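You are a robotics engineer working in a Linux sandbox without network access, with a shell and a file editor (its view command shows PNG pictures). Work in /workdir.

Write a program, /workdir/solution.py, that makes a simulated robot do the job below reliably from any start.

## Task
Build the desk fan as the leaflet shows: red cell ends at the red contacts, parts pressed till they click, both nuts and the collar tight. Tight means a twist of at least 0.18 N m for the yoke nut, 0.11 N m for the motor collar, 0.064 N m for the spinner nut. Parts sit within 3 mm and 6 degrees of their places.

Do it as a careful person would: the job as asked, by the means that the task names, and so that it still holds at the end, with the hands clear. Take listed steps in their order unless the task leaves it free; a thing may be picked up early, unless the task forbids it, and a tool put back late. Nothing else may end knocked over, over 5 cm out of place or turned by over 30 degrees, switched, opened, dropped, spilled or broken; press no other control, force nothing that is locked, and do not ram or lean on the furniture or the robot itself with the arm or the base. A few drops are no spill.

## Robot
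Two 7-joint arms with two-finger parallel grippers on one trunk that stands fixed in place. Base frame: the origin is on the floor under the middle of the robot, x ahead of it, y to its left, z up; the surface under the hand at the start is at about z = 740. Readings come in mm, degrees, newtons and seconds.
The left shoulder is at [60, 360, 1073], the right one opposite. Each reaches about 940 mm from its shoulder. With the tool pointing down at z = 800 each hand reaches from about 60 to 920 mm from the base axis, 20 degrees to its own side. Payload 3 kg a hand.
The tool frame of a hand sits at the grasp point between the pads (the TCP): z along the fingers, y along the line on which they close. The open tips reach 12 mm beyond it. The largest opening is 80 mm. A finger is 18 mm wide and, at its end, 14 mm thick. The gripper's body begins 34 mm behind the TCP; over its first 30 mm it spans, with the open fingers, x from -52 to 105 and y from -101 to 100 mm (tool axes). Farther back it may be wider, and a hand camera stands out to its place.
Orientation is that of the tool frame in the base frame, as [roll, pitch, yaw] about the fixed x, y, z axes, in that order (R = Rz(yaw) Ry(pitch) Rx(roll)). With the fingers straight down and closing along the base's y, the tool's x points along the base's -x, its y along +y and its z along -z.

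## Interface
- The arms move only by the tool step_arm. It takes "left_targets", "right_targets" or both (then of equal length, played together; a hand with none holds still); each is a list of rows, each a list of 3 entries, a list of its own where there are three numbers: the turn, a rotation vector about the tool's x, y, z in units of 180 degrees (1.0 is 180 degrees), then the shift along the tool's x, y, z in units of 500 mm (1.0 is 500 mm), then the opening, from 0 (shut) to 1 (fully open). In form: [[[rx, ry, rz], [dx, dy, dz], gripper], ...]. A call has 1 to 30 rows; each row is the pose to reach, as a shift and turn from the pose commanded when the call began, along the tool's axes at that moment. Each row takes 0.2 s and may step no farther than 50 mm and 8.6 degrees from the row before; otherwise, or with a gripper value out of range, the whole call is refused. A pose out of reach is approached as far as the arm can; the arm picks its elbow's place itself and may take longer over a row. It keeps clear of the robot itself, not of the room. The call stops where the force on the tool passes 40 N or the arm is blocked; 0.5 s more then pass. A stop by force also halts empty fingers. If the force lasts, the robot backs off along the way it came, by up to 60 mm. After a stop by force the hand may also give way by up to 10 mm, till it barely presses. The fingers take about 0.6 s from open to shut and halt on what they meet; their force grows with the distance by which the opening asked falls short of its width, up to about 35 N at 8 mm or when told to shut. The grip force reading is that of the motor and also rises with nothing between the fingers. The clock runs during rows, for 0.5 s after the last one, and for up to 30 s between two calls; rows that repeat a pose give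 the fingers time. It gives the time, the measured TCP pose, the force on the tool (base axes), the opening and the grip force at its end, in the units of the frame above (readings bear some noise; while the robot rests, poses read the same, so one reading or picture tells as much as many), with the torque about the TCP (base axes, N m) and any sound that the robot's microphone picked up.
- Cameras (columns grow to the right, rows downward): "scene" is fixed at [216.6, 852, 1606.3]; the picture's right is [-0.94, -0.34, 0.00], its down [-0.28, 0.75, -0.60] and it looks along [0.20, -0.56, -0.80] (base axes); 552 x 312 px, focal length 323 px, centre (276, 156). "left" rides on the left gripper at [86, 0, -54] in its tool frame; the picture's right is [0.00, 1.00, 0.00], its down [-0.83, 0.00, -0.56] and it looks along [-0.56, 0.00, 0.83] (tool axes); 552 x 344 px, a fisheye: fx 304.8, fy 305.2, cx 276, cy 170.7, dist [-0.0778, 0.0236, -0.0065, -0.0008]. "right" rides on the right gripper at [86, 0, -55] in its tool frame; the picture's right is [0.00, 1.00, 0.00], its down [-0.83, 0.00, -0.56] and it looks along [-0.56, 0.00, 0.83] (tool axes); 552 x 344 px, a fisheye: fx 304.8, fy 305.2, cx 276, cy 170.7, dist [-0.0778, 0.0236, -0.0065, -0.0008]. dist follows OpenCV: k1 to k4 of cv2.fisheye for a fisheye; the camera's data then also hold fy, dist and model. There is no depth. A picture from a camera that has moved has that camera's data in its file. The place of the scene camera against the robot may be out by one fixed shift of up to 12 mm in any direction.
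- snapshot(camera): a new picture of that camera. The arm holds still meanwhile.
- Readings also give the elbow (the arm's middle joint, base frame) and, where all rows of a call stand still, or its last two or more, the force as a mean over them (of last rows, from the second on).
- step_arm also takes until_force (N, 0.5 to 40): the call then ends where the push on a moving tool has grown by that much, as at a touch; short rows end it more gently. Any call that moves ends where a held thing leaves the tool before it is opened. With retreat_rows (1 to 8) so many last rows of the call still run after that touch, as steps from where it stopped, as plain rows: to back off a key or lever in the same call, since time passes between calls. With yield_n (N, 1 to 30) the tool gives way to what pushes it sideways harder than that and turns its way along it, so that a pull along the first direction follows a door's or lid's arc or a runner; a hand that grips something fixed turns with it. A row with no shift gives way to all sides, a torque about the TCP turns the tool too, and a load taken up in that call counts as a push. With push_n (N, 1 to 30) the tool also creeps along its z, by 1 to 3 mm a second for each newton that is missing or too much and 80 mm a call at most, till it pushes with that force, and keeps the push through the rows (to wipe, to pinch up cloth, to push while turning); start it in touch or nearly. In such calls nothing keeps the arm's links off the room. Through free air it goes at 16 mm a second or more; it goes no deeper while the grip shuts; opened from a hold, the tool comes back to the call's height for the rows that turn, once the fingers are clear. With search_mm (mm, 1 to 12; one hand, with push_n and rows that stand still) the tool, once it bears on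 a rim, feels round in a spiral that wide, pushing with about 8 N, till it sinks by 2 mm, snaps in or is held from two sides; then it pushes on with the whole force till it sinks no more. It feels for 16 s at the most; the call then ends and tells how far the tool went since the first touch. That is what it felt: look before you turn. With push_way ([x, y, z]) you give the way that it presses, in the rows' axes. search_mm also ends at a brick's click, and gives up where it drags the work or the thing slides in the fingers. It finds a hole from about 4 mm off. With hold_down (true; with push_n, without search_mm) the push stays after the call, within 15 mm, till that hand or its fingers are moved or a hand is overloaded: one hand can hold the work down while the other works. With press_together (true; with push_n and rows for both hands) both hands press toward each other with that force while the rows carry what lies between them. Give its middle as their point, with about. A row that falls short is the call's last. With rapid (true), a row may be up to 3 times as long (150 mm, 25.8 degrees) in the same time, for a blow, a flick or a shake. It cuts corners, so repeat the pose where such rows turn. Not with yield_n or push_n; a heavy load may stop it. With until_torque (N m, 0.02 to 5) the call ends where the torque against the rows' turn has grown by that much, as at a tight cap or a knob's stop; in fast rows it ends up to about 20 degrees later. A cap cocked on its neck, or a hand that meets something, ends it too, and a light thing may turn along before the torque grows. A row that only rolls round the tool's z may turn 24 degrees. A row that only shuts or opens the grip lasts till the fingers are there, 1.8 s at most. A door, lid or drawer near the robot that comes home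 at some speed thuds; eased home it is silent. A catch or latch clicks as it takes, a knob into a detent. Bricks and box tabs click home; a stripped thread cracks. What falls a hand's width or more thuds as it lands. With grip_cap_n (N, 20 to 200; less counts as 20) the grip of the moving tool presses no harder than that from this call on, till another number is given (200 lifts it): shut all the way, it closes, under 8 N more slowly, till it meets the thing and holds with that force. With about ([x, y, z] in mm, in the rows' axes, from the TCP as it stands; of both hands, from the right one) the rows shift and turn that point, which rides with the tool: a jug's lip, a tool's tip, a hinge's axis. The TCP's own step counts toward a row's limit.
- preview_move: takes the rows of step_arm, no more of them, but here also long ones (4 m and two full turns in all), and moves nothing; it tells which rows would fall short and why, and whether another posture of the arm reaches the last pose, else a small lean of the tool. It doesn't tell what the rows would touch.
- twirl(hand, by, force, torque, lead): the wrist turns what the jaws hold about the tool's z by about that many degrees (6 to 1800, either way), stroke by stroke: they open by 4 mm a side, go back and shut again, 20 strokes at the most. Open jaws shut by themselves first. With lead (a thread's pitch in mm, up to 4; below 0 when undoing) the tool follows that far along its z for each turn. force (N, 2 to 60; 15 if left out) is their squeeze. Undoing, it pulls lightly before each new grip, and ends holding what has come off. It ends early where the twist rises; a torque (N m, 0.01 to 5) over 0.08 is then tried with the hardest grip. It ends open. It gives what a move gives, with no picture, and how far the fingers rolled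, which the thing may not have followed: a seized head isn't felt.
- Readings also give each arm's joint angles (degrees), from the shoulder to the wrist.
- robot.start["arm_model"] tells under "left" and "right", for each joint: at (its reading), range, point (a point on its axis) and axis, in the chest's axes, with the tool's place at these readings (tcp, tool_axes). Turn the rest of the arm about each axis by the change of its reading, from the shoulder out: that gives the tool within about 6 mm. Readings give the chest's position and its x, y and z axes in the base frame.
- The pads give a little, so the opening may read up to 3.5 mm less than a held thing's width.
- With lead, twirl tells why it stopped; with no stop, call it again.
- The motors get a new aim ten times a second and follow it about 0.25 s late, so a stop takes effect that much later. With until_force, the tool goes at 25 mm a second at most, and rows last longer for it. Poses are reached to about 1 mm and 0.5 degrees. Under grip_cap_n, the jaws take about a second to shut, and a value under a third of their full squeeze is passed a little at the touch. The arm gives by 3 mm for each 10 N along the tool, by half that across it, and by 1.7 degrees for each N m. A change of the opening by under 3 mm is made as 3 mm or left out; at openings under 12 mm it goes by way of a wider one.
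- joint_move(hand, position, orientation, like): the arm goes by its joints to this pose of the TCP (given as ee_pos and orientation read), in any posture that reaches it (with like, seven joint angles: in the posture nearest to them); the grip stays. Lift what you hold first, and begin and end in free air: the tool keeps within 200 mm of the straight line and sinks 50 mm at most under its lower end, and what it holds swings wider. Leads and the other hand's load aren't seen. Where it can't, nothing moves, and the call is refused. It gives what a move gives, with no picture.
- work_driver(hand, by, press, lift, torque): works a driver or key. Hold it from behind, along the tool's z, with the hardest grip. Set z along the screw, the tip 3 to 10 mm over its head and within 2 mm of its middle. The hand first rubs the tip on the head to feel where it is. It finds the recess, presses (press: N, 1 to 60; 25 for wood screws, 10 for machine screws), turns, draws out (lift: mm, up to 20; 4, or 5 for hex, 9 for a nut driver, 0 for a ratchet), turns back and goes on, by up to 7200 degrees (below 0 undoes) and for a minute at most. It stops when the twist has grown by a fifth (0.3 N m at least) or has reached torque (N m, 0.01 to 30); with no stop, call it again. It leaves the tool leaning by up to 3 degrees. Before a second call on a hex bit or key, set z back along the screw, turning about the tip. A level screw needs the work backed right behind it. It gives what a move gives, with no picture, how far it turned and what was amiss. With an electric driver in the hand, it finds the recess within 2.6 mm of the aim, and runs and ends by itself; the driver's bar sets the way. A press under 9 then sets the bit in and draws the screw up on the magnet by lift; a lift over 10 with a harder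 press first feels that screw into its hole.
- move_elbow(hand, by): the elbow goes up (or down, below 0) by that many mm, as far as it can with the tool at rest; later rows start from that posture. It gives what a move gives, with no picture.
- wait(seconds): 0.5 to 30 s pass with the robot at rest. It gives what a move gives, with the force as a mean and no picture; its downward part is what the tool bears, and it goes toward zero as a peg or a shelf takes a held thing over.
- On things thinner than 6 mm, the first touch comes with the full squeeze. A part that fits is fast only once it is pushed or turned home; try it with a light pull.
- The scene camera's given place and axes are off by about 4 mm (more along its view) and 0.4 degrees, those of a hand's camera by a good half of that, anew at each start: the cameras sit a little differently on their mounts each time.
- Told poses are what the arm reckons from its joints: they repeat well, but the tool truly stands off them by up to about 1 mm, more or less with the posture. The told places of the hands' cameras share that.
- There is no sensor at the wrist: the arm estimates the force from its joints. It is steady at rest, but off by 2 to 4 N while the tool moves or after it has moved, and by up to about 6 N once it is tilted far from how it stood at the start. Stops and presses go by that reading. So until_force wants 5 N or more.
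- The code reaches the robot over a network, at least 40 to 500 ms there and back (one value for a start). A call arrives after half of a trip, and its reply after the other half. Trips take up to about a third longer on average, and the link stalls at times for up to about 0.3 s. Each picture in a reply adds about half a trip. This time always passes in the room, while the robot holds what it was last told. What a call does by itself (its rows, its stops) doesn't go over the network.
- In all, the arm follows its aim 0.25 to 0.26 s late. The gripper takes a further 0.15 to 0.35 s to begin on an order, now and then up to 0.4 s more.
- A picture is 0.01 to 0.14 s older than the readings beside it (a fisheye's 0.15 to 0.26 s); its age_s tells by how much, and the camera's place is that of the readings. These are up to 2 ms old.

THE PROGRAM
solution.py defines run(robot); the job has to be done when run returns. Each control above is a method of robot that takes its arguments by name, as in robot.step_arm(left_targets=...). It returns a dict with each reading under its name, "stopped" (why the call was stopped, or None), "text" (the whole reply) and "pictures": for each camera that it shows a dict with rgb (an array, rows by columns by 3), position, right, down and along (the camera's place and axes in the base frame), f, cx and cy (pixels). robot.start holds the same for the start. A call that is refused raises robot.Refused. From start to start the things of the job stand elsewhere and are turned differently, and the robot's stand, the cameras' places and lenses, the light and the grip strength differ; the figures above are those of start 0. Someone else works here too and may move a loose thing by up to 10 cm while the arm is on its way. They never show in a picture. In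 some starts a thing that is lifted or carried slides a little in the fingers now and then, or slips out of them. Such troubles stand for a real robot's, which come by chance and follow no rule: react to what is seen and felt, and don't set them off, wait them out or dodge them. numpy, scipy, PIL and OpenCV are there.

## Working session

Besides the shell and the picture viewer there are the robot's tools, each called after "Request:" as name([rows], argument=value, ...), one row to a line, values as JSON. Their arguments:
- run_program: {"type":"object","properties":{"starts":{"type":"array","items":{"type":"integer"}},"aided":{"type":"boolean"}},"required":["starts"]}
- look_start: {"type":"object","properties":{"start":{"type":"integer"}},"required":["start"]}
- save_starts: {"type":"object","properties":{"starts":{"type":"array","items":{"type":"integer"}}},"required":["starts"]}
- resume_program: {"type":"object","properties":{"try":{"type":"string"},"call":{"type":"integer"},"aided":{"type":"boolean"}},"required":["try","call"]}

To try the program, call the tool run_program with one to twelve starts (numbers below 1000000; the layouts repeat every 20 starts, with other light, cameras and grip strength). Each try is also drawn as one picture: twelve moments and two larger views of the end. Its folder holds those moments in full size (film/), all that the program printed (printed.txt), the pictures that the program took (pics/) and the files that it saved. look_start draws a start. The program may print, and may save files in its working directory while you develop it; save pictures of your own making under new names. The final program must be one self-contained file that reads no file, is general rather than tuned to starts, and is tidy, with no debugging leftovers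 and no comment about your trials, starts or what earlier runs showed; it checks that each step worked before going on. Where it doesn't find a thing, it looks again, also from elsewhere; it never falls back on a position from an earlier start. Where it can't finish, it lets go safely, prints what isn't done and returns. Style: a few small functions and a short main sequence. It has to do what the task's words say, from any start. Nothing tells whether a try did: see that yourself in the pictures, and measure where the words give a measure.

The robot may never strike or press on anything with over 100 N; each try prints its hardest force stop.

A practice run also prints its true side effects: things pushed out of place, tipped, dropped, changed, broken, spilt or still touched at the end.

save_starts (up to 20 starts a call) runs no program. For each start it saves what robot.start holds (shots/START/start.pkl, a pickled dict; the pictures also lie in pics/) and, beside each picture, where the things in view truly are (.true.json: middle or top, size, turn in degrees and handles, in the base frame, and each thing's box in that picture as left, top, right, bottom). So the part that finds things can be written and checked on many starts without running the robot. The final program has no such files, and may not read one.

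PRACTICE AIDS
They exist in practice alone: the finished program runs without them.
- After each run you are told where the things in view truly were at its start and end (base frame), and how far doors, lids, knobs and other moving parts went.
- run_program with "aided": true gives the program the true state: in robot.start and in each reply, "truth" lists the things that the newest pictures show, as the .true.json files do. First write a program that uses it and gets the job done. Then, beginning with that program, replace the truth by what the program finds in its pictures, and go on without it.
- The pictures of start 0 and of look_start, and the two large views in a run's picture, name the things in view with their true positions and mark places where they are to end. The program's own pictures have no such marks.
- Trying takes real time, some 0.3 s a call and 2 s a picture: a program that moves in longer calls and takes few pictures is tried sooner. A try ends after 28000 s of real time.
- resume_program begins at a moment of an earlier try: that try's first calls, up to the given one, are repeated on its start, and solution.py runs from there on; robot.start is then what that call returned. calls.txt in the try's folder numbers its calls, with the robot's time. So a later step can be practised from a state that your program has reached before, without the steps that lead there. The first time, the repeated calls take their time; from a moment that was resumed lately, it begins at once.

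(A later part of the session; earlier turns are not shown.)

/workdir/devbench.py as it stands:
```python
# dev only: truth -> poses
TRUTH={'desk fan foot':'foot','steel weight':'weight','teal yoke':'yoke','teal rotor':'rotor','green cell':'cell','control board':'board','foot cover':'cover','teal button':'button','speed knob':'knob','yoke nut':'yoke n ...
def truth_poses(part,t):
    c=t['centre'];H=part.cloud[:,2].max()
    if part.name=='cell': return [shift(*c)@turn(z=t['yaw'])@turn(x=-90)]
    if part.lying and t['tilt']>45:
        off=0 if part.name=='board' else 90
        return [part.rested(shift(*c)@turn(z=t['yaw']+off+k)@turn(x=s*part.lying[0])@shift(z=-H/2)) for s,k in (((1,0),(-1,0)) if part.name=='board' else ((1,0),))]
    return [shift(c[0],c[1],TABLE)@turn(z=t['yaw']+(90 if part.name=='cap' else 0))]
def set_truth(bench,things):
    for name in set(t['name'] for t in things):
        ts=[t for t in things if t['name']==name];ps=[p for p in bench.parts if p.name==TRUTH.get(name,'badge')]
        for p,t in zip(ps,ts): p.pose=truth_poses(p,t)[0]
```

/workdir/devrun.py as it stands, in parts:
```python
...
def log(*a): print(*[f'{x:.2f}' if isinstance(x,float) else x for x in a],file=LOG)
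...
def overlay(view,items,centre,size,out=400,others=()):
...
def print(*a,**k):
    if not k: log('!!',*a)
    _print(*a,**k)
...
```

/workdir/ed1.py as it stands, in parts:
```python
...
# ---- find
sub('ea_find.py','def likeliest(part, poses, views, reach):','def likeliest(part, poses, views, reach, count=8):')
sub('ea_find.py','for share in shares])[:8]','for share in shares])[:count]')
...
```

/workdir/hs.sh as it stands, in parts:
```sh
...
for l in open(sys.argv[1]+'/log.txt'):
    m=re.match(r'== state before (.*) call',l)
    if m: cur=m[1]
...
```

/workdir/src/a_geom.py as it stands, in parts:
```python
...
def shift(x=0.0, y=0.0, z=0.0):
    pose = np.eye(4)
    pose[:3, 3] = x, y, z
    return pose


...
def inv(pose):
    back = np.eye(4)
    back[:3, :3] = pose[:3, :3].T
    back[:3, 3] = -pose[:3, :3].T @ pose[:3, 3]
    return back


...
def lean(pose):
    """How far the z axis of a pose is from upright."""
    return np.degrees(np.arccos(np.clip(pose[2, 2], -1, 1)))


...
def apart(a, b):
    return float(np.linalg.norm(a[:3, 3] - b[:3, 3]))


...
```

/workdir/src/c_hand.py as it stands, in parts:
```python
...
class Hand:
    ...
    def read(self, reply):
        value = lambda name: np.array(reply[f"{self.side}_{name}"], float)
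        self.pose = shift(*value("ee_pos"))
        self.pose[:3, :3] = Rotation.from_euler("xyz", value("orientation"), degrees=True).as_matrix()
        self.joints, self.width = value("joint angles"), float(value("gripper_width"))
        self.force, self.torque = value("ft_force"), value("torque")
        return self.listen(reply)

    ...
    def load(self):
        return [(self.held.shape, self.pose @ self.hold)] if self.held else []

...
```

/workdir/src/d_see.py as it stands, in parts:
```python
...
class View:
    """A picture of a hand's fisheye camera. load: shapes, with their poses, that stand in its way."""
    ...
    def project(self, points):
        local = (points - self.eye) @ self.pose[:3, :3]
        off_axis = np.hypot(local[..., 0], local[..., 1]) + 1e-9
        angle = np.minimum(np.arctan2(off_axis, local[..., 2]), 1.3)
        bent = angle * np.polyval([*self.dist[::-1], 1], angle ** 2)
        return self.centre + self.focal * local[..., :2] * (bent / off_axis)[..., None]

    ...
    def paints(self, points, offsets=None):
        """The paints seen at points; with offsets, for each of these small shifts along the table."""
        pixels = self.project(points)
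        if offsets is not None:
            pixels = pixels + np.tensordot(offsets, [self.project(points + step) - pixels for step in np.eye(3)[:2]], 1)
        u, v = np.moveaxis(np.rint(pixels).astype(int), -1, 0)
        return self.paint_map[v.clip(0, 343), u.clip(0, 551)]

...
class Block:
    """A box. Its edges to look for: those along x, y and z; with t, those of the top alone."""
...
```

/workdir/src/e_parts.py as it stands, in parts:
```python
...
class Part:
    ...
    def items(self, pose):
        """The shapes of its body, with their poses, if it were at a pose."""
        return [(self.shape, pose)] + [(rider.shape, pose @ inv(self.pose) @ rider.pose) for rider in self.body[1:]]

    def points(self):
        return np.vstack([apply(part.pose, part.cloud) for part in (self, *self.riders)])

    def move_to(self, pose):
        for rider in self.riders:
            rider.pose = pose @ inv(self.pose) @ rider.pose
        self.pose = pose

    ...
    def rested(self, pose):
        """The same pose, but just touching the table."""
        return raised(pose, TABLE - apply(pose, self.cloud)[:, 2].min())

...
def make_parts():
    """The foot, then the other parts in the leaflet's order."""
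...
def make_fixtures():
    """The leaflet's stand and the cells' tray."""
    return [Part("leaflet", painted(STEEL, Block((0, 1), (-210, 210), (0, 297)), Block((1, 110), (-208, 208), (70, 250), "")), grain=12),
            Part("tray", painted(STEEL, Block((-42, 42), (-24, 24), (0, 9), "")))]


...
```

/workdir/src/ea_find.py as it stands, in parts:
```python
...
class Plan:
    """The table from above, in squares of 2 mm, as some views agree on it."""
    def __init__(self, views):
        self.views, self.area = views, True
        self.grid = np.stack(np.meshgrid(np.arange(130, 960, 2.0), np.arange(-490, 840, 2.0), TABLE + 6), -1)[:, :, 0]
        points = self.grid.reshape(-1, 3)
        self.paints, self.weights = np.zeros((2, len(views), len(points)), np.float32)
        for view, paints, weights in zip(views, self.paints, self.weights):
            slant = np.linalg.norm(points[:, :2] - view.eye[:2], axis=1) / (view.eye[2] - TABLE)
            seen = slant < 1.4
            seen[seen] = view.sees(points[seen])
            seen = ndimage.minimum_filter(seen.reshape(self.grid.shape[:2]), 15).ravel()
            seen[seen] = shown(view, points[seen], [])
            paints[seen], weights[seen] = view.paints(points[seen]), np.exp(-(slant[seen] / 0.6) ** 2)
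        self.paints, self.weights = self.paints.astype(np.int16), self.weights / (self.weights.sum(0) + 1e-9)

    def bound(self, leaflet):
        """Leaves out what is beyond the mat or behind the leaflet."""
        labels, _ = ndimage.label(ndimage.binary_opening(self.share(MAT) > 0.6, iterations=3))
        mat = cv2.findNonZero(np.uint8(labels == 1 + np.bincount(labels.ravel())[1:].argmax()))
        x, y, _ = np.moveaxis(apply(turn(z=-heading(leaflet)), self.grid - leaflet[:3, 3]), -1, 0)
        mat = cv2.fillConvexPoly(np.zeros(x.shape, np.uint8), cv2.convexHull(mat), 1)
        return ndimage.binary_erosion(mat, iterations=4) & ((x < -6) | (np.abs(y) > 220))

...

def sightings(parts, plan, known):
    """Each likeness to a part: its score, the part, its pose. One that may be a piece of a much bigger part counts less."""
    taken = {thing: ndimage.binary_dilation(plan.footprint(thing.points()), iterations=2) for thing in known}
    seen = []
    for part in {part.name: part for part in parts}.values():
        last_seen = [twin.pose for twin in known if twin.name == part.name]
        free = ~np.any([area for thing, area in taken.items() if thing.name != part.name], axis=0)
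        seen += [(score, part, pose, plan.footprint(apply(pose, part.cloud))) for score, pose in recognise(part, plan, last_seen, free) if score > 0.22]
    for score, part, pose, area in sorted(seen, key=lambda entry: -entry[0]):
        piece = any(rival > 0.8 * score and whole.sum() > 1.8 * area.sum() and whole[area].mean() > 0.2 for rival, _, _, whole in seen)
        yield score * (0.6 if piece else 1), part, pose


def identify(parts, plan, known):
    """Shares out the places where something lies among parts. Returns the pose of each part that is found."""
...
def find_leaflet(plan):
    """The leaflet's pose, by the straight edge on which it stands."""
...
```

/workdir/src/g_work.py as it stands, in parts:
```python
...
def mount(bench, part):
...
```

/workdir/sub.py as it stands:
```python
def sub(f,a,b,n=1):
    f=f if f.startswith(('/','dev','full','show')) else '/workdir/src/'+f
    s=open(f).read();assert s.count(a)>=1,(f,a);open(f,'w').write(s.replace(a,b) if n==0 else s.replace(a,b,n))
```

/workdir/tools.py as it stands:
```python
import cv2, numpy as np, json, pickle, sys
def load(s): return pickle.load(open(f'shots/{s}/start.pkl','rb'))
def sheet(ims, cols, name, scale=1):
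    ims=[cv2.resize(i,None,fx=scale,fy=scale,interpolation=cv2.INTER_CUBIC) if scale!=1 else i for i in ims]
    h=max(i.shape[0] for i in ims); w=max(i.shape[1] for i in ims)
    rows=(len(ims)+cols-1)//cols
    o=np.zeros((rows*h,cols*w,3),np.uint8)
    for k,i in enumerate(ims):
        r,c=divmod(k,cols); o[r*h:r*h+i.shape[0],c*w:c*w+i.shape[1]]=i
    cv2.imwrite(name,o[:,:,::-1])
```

Request:
run_program(starts=[119,121], aided=true)

```text
start 119: the program ran to its end; ended at 3047 s after 1310 calls; force stops 0; side effects: none; picture: runs/045_start119/film.png
truly, at the start (base frame, mm): desk fan foot middle [579.0, 133.0, 769.0], turned -154.0 degrees; steel weight middle [392.0, 563.0, 750.0], turned -131.0 degrees; teal yoke middle [567.0, 530.0, 789.0], turned 127.0 degrees; teal rotor middle [412.0, -74.0, 752.0], turned -85.0 degrees; green cell middle [380.0, 146.0, 754.0], turned -88.0 degrees; green cell middle [382.0, 102.0, 754.0], turned -88.0 degrees; control board middle [457.0, 192.0, 746.0], turned 84.0 degrees; foot cover middle [393.0, 333.0, 755.0], turned -85.0 degrees; teal button middle [329.0, -169.0, 745.0], turned 62.0 degrees; speed knob middle [448.0, 117.0, 746.0], turned -162.0 degrees; yoke nut middle [478.0, -214.0, 749.0], turned -84.0 degrees; fan drum middle [595.0, 335.0, 774.0], turned -90.0 degrees; pivot cap middle [763.0, -303.0, 747.0], turned 50.0 degrees; pivot cap middle [779.0, -92.0, 747.0], turned 171.0 degrees; fan motor middle [568.0, -307.0, 756.0], turned -58.0 degrees; motor collar middle [546.0, -181.0, 750.0], turned -92.0 degrees
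truly, at the end (base frame, mm): desk fan foot middle [585.0, 137.0, 769.0], turned 112.0 degrees; teal yoke middle [585.0, 137.0, 819.0], turned -68.0 degrees; teal rotor middle [588.0, 137.0, 855.0], turned -95.0 degrees; foot cover middle [585.0, 137.0, 767.0], turned 111.0 degrees; yoke nut middle [585.0, 137.0, 791.0], turned 165.0 degrees; fan drum middle [585.0, 137.0, 840.0], turned -68.0 degrees; pivot cap middle [615.0, 61.0, 866.0], turned -68.0 degrees; pivot cap middle [554.0, 213.0, 866.0], turned 112.0 degrees; motor collar middle [585.0, 137.0, 830.0], turned -145.0 degrees; fan guard middle [585.0, 137.0, 882.0], turned -87.0 degrees; hub cap middle [585.0, 137.0, 894.0], turned -53.0 degrees
Setback: the guard is not where it should be

start 121: the program ran to its end; ended at 2947 s after 1287 calls; force stops 0; side effects: none; picture: runs/045_start121/film.png
truly, at the start (base frame, mm): desk fan foot middle [532.0, 109.0, 769.0], turned -79.0 degrees; steel weight middle [312.0, 521.0, 750.0], turned 59.0 degrees; teal yoke middle [580.0, 492.0, 789.0], turned 168.0 degrees; teal rotor middle [359.0, -51.0, 752.0], turned -14.0 degrees; green cell middle [402.0, 211.0, 754.0], turned -88.0 degrees; green cell middle [403.0, 167.0, 754.0], turned -88.0 degrees; control board middle [305.0, 197.0, 746.0], turned -141.0 degrees; foot cover middle [364.0, 338.0, 755.0], turned -82.0 degrees; teal button middle [649.0, 184.0, 745.0], turned 97.0 degrees; speed knob middle [356.0, 89.0, 746.0], turned 100.0 degrees; yoke nut middle [423.0, -165.0, 749.0], turned 86.0 degrees; fan drum middle [560.0, 326.0, 774.0], turned -89.0 degrees; pivot cap middle [644.0, -203.0, 747.0], turned 174.0 degrees; pivot cap middle [594.0, -246.0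, 747.0], turned 25.0 degrees; fan motor middle [725.0, -122.0, 756.0], turned -158.0 degrees; motor collar middle [543.0, -336.0, 750.0], turned -3.0 degrees
truly, at the end (base frame, mm): desk fan foot middle [547.0, 122.0, 769.0], turned 161.0 degrees; teal yoke middle [547.0, 122.0, 819.0], turned -18.0 degrees; teal rotor middle [548.0, 125.0, 855.0], turned -17.0 degrees; foot cover middle [547.0, 122.0, 767.0], turned 161.0 degrees; fan drum middle [547.0, 122.0, 840.0], turned 162.0 degrees; pivot cap middle [469.0, 147.0, 866.0], turned -18.0 degrees; pivot cap middle [625.0, 96.0, 866.0], turned -18.0 degrees; motor collar middle [547.0, 122.0, 830.0], turned -142.0 degrees; fan guard middle [547.0, 122.0, 882.0], turned -82.0 degrees; hub cap middle [547.0, 122.0, 893.0], turned -126.0 degrees
```

```bash
cd /workdir && export OMP_NUM_THREADS=1 && cat dev.py | head -40; cat > rep.py <<'E'
# replay helpers for runs of the clean file: pictures from pics/, mounts and tool offset from a dev run of the same start
from dev import *
import json
def clean_views(run,ref):
    d=glob.glob(f'runs/{run}')[0];M,F=pickle.load(open(f'runs/{ref}/meta.pkl','rb'));off={};mount={}
    for n in sorted(M):
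        m=M[n];told=shift(*m['position']);told[:3,:3]=Rotation.from_matrix(np.array([m[k] for k in('right','down','along')]).T).as_matrix()
        off[m['side']]=inv(told)@m['tool'];mount[m['side']]=m['mount']
    out={}
    for f in sorted(glob.glob(d+'/pics/*.json')):
        n,side=os.path.basename(f)[:-5].split('_')[:2]
        if side=='scene' or int(n)==0 or 'true' in f: continue
        m=json.load(open(f));told=shift(*m['position']);told[:3,:3]=Rotation.from_matrix(np.array([m[k] for k in('right','down','along')]).T).as_matrix()
        out[int(n)]=dict(m,tool=told@off[side],width=80.,side=side,mount=mount[side],file=f[:-5]+'.png')
    return out,M
def view(m): return View(dict(m,rgb=cv2.imread(m['file'])[:,:,::-1]),m['mount'])
def surveys(P):
    ns=[n for n in sorted(P) if abs(P[n]['tool'][2,3]-1050)<4];groups=[]
    for n in ns:
        if groups and n-groups[-1][-1]<7 and not (P[n]['side']=='right' and P[groups[-1][-1]]['side']=='left'): groups[-1].append(n)
        else: groups.append([n])
    return [g for g in groups if len(g)>8]
if __name__=='__main__':
    P,M=clean_views(sys.argv[1],sys.argv[2]);G=surveys(P);print([(g[0],g[-1]) for g in G]);ing={n for g in G for n in g}
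    print(' '.join(f"{n}{P[n]['side'][0]}({P[n]['tool'][0,3]:.0f},{P[n]['tool'][1,3]:.0f},{P[n]['tool'][2,3]:.0f})" for n in sorted(P) if n not in ing and n>int(sys.argv[3]) and n<int(sys.argv[4])))
E
python3 rep.py 044_start119 045_start119 180 340; python3 rep.py 044_start121 045_start121 50 300
```

```text
import os;os.environ["OMP_NUM_THREADS"]=os.environ["OPENBLAS_NUM_THREADS"]="1"
import pickle,glob,sys
src=''.join(open(f).read() for f in sorted(glob.glob('/workdir/src/[a-y]*_*.py')))
exec(src)
from tools import sheet,load
np.set_printoptions(precision=2,suppress=True,linewidth=200)
def overlay(view,items,centre,size,out=480,others=()):
    """crop of about size mm around centre with outlines"""
    c=view.project(np.array(centre,float));h=size/2*305/np.linalg.norm(view.eye-centre);s=out/(2*h)
    M=np.array([[s,0,out/2-s*c[0]],[0,s,out/2-s*c[1]]])
    im=cv2.warpAffine(view.rgb,M,(out,out),flags=cv2.INTER_CUBIC).clip(0,255).astype(np.uint8)
    for k,(shape,pose) in enumerate(items):
        P,_=visible_edges(shape,pose,view,[it for j,it in enumerate(items) if j!=k]+list(others))
        for u in (view.project(apply(pose,P))*s+M[:,2]):
            cv2.circle(im,(int(round(u[0])),int(round(u[1]))),1,[(255,0,255),(255,255,0),(0,255,255)][k%3],-1)
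    return im
def ortho(view,pose,z,half,px=4,grid=10):
    g=np.arange(-half,half,1/px);X,Y=np.meshgrid(g,-g)
    m=view.project(apply(pose,np.dstack([X,Y,z+0*X]))).astype(np.float32)
    im=cv2.remap(view.rgb,m,None,cv2.INTER_CUBIC).clip(0,255).astype(np.uint8)
    if grid:
      for a in np.arange(-(half//grid)*grid,half,grid):
        for b in np.arange(-(half//grid)*grid,half,grid):
            cv2.circle(im,(int((a+half)*px),int((b+half)*px)),2 if a==0 or b==0 else 1,(255,0,255),-1)
    return im
def fitdims(make,d0,pose,views,free=(5,5,2,0,0,5),mount=0,reaches=(5,4,3,2,2,2,2),sig=3,others=()):
    """fits the numbers of a shape, with its pose and the mount"""
    d=np.array(d0,float);n=len(d);spread=np.maximum(np.r_[free,np.broadcast_to(mount,6),np.broadcast_to(sig,n)],1e-3);tot=np.zeros(12+n)
    def allpts(d,eye):
        L=[l for s in make(*d) for l in s.outline(eye)];return L
    for reach in reaches:
        R,O,W=[],[],[]
        for v in views:
            eye=apply(inv(pose),v.eye);L=allpts(d,eye);P=np.vstack([l[0] for l in L]);T=np.vstack([l[1] for l in L])
            seen=v.sees(apply(pose,P))
            for s in make(*d): seen&=~s.hides(P,eye)
            for sh,pl in others:
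                for s in sh: seen&=~s.hides(apply(inv(pl)@pose,P),apply(inv(pl),v.eye))
            D=[]
            for k in range(n):
[(4, 34), (70, 99), (279, 304), (329, 353), (378, 402), (462, 485), (509, 533), (557, 583)]
181l(375,142,829) 183l(386,144,829) 186l(384,155,829) 188l(381,147,822) 191l(381,146,766) 193l(381,146,767) 197l(614,146,845) 199l(614,145,795) 216l(580,134,873) 218l(578,132,873) 221l(376,97,829) 223l(387,98,828) 225l(386,110,829) 227l(382,102,821) 230l(382,101,766) 232l(382,101,767) 236l(549,113,844) 238l(550,113,794) 257l(579,134,873) 259l(579,133,873) 261l(403,561,816) 263l(391,579,816) 266l(393,564,817) 269l(394,564,762) 271l(393,563,762) 307l(576,139,881) 309l(574,130,882) 311l(465,-220,816) 313l(485,-223,816) 315l(488,-203,816) 317l(478,-213,817) 321l(477,-213,763)
[(4, 33), (55, 83), (117, 143), (169, 193), (211, 235), (253, 277), (295, 321), (338, 362), (404, 430)]
89r(365,341,860) 91r(367,336,860) 93r(349,302,853) 96r(362,339,861) 102l(535,107,859) 105l(536,112,860) 107l(531,111,860) 109l(531,107,860) 146l(291,170,818) 150l(316,189,823) 152l(324,219,818) 155l(306,197,811) 158l(305,198,755) 160l(305,198,755) 196l(531,117,881) 198l(528,107,882) 200l(623,323,829) 202l(610,322,828) 204l(623,343,829) 238l(531,116,881) 240l(528,107,881) 242l(369,239,823) 244l(383,246,822) 246l(376,259,823) 280l(531,116,881) 282l(528,107,881) 284l(367,239,823) 286l(380,246,823) 288l(373,259,823)
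```

```bash
cd /workdir && export OMP_NUM_THREADS=1 && cat > rep2.py <<'E'
from rep import *
import time
def setup(run,ref,upto):
    P,M=clean_views(run,ref);parts=make_parts();fx=make_fixtures()
    st=[l.split() for l in open(f'runs/{ref}/log.txt') if l.startswith('== state before '+upto)][0];st=pickle.load(open(f'runs/{ref}/state{st[st.index("call")+1]}.pkl','rb'))
    for p,a in zip(parts,st['parts']): p.pose=a
    for f,a in zip(fx,st['fix']): f.pose=a
    parts[0].riders=[parts[k] for k in st['riders']]
    for p in parts[0].riders: p.seated=True
    return P,parts,fx
def plan_of(P,g,fx):
    V=[view(P[k]) for k in g];fx[0].pose=find_leaflet(Plan(V))
    for v in V: v.load=[([Block((0, 1), (-235, 235), (0, 325))],fx[0].pose)]
    plan=Plan(V);plan.area=plan.bound(fx[0].pose);return plan
if __name__=='__main__':
    run,ref,name=sys.argv[1:4];P,parts,fx=setup(run,ref,name);p=[q for q in parts if q.name==name][0];p.tumbled=True;p.pose=p.rested(shift(*eval(sys.argv[4]),0))
    for gi in eval(sys.argv[5]):
        plan=plan_of(P,surveys(P)[gi],fx);loose=[q for q in parts if q not in parts[0].riders];known=[q for q in parts+fx if q.pose is not None]
        S=list(sightings(loose,plan,known));best={}
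        for s,q,pose in S:
            if q.name in sys.argv[6].split(','): best.setdefault((q.name,tuple(np.round(pose[:2,3]/20))),f'{q.name} {s:.2f} {pose[:3,3].round()} l{lean(pose):.0f}')
        print(gi,*sorted(best.values()),sep='\n  ')
        sv=sightings;globals()['sightings']=lambda *a:S;import dev;dev.sightings=lambda *a:S
        F=identify(loose,plan,known);dev.sightings=sv;globals()['sightings']=sv
        print('->',[(q.name,pose[:2,3].round()) for q,pose in F.items() if apart(pose,q.pose)>12],'missing',[q.name for q in loose if q not in F])
        for q,pose in F.items(): q.move_to(pose)
E
(python3 rep2.py 044_start119 045_start119 weight 549,113 '(2,3)' 'weight,yoke nut,collar' > a.txt 2>&1 & python3 rep2.py 044_start121 045_start121 board 500,150 '(3,4)' 'board' > b.txt 2>&1; wait); cat a.txt b.txt
```

```text
2
  collar 0.91 [ 546. -179.  740.] l0
  weight 0.16 [542. 109. 740.] l0
  weight 0.19 [ 572. -293.  759.] l90
  weight 0.20 [ 547. -187.  740.] l0
  weight 0.25 [770. -93. 759.] l90
  weight 0.31 [ 748. -296.  759.] l90
  weight 0.31 [ 752. -303.  759.] l90
  weight 0.33 [458. 435. 759.] l90
  weight 0.35 [456. 427. 759.] l90
  weight 0.63 [ 477. -212.  740.] l0
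  yoke nut 0.31 [ 548. -185.  740.] l0
  yoke nut 0.49 [447. 431. 740.] l0
  yoke nut 0.68 [ 476. -212.  740.] l0
-> [('weight', array([ 477., -212.])), ('yoke nut', array([447., 431.]))] missing []
3
  collar 0.26 [654. 335. 740.] l0
  collar 0.89 [ 545. -179.  740.] l0
  weight 0.20 [ 569. -300.  759.] l90
  weight 0.21 [ 556. -176.  759.] l90
  weight 0.25 [784. -95. 759.] l90
  weight 0.28 [653. 335. 759.] l90
  weight 0.32 [649. 333. 759.] l90
  weight 0.33 [ 760. -282.  759.] l90
  weight 0.67 [ 475. -214.  740.] l0
  weight 0.81 [447. 431. 740.] l0
  yoke nut 0.25 [661. 338. 740.] l0
  yoke nut 0.28 [ 548. -186.  740.] l0
  yoke nut 0.53 [447. 431. 740.] l0
  yoke nut 0.72 [ 476. -213.  740.] l0
-> [('weight', array([447., 431.])), ('yoke nut', array([ 476., -213.]))] missing []
3
  board 0.18 [606. 364. 748.] l101
  board 0.22 [ 551. -344.  748.] l101
  board 0.23 [ 731. -114.  748.] l101
-> [('board', array([606., 364.]))] missing []
4
  board 0.14 [608. 364. 748.] l101
  board 0.22 [ 734. -119.  740.] l0
  board 0.23 [ 554. -340.  748.] l101
-> [] missing []
```

```bash
cd /workdir && export OMP_NUM_THREADS=1 && python3 - <<'E'
from rep2 import *
P,parts,fx=setup('044_start121','045_start121','board')
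ims=[overlay(view(P[n]),[],np.array([365,269,756.]),130,400) for n in (242,244,246,284,185,187,189,191) if n in P]
print(sorted(P)[60:110])
sheet(ims,4,'v/a.png')
P,M=clean_views('044_start119','045_start119');G=surveys(P);ing={n for g in G for n in g}
print(' '.join(f"{n}{P[n]['side'][0]}({P[n]['tool'][0,3]:.0f},{P[n]['tool'][1,3]:.0f},{P[n]['tool'][2,3]:.0f})" for n in sorted(P) if n not in ing and n>350))
E
```

```text
[185, 187, 189, 191, 193, 196, 198, 200, 202, 204, 211, 213, 215, 217, 219, 222, 225, 227, 229, 231, 233, 235, 238, 240, 242, 244, 246, 253, 255, 257, 259, 261, 263, 266, 268, 271, 273, 275, 277, 280, 282, 284, 286, 288, 295, 297, 299, 301, 303, 305]
356l(576,139,881) 358l(574,130,881) 360l(464,-222,816) 362l(483,-225,816) 364l(486,-206,816) 366l(478,-214,817) 369l(477,-214,762) 405l(576,139,881) 407l(573,130,881) 409l(463,-223,816) 411l(482,-225,816) 413l(486,-206,816) 415l(477,-214,817) 418l(478,-213,762) 420l(477,-213,762) 423l(580,133,886) 425l(580,132,836) 433l(581,132,884) 435l(580,132,834) 445l(580,131,884) 447l(580,131,836) 488l(575,138,881) 490l(573,129,881) 492l(467,-224,815) 494l(486,-226,814) 496l(489,-207,814) 498l(479,-214,816) 501l(480,-214,762) 536l(575,137,882) 538l(572,128,882) 540l(467,-221,816) 542l(486,-224,816) 544l(490,-204,816) 546l(480,-214,817) 549l(481,-215,761) 586l(575,138,881) 588l(572,128,881) 590l(469,-222,816) 592l(488,-225,816) 594l(492,-205,816) 596l(481,-215,817) 599l(480,-214,762)
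```

View /workdir/v/a.png

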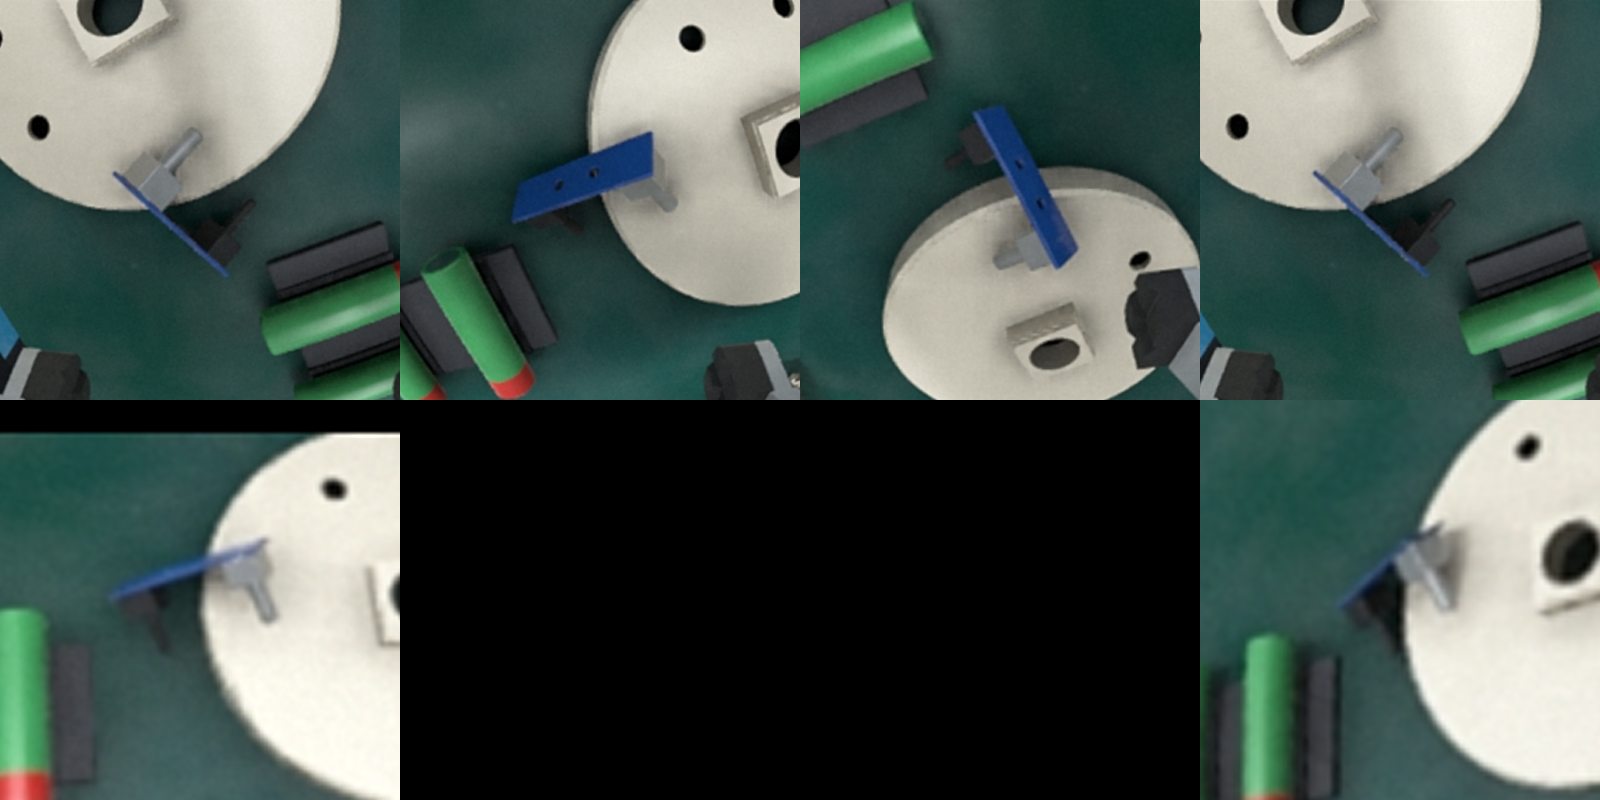

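```bash
cd /workdir && export OMP_NUM_THREADS=1 && cat > slips.py <<'E'
from dev import *
import re
exec(open('devbench.py').read())
N=0
for d in sorted(glob.glob('runs/0[2-4]*')):
    if not os.path.exists(d+'/log.txt') or not os.path.exists(d+'/meta.pkl'): continue
    L=open(d+'/log.txt').read().splitlines();N+=sum(l.startswith('== state') for l in L)/19
    if not any('slipped' in l for l in L): continue
    try: M,F=pickle.load(open(d+'/meta.pkl','rb'))
    except Exception: continue
    n=0
    for l in L:
        if m:=re.match(r'\s+(?:fit \w+|#) (\d+)',l): n=int(m[1])
        if m:=re.search(r'Setback: the (.*) slipped',l):
            ks=[k for k in sorted(M) if k>n][:12]
            if not ks: continue
            guess=[P for nm,P,r in M[ks[0]]['parts'] if nm==m[1] and not r]
            ts={(tuple(t['centre']),t['tilt']) for k in ks for t in M[k].get('truth',[]) if TRUTH.get(t['name'])==m[1]}
            best=min(((np.hypot(*(g[:2,3]-c[:2])),c,t) for g in guess for c,t in ts if g is not None),default=None)
            foot=M[ks[0]]['parts'][0][1]
            print(d[5:],n,m[1],best and (round(best[0]),best[1],best[2],'foot',round(np.hypot(*(foot[:2,3]-best[1][:2])))))
print(N)
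E
python3 slips.py
```

```text
032_start50 242 weight (243, (332.0, 276.0, 758.0), 90, 'foot', 162)
032_start53 1139 badge (7, (757.0, -115.0, 746.0), 0, 'foot', 412)
038_start66 469 cover (36, (318.0, 328.0, 755.0), 0, 'foot', 239)
038_start69 268 cover (5, (384.0, 444.0, 755.0), 0, 'foot', 237)
038_start69 314 cover (1, (383.0, 444.0, 755.0), 0, 'foot', 237)
038_start71 340 cover (15, (323.0, 363.0, 755.0), 0, 'foot', 231)
038_start72 175 cell (1, (319.0, 323.0, 754.0), 8, 'foot', 206)
039_start77 1405 collar (97, (648.0, -104.0, 751.0), 180, 'foot', 740)
039_start77 1707 spinner nut (264, (640.0, 284.0, 746.0), 0, 'foot', 371)
039_start86 1250 motor (37, (530.0, 158.0, 841.0), 0, 'foot', 37)
039_start91 1009 motor (37, (265.0, -191.0, 756.0), 90, 'foot', 379)
039_start91 1060 motor (1, (297.0, -202.0, 772.0), 0, 'foot', 378)
040_start93 1126 guard None
041_start100 537 yoke nut (2, (466.0, -62.0, 749.0), 0, 'foot', 363)
041_start101 1278 guard None
041_start105 803 drum (4, (630.0, 307.0, 774.0), 0, 'foot', 197)
041_start105 1002 motor (54, (449.0, 138.0, 756.0), 90, 'foot', 174)
043_start112 99 board (14, (325.0, -195.0, 753.0), 0, 'foot', 461)
043_start112 1227 motor (40, (706.0, -146.0, 756.0), 90, 'foot', 444)
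043_start112 1306 motor (79, (329.0, -93.0, 756.0), 90, 'foot', 394)
043_start115 239 yoke (67, (338.0, 613.0, 789.0), 0, 'foot', 496)
52.947368421052666
```

```bash
cd /workdir && export OMP_NUM_THREADS=1 && python3 - <<'E'
from sub import sub
sub('ea_find.py',"""        self.paints, self.weights = np.zeros((2, len(views), len(points)), np.float32)
""","""        self.paints, self.weights = np.zeros((2, len(views), len(points)), np.float32)
        colours = np.zeros_like(points)
""")
sub('ea_find.py',"""        self.paints, self.weights = self.paints.astype""","""            colours[seen] += weights[seen, None] * view.colours(view.project(points[seen]))
        self.photo = (colours / (self.weights.sum(0)[:, None] + 1e-9)).reshape(self.grid.shape)
        self.paints, self.weights = self.paints.astype""")
E
cat > ch.py <<'E'
from rep2 import *
rows=[]
for run,ref,a,b in (('044_start121','045_start121',0,3),('044_start119','045_start119',0,3)):
    P,parts,fx=setup(run,ref,'board');G=surveys(P)
    A=plan_of(P,G[a],fx);B=plan_of(P,G[b],fx)
    d=np.linalg.norm(A.photo-B.photo,axis=2)*B.area
    rows.append(np.hstack([B.photo,np.dstack([d*3]*3)]).transpose(1,0,2).clip(0,255).astype(np.uint8));print(np.percentile(d[B.area],[50,90,99]))
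cv2.imwrite('v/a.png',np.hstack(rows)[:,:,::-1])
E
python3 ch.py
```

```text
[ 6.44 13.82 25.01]
[ 3.21  9.27 81.85]
```

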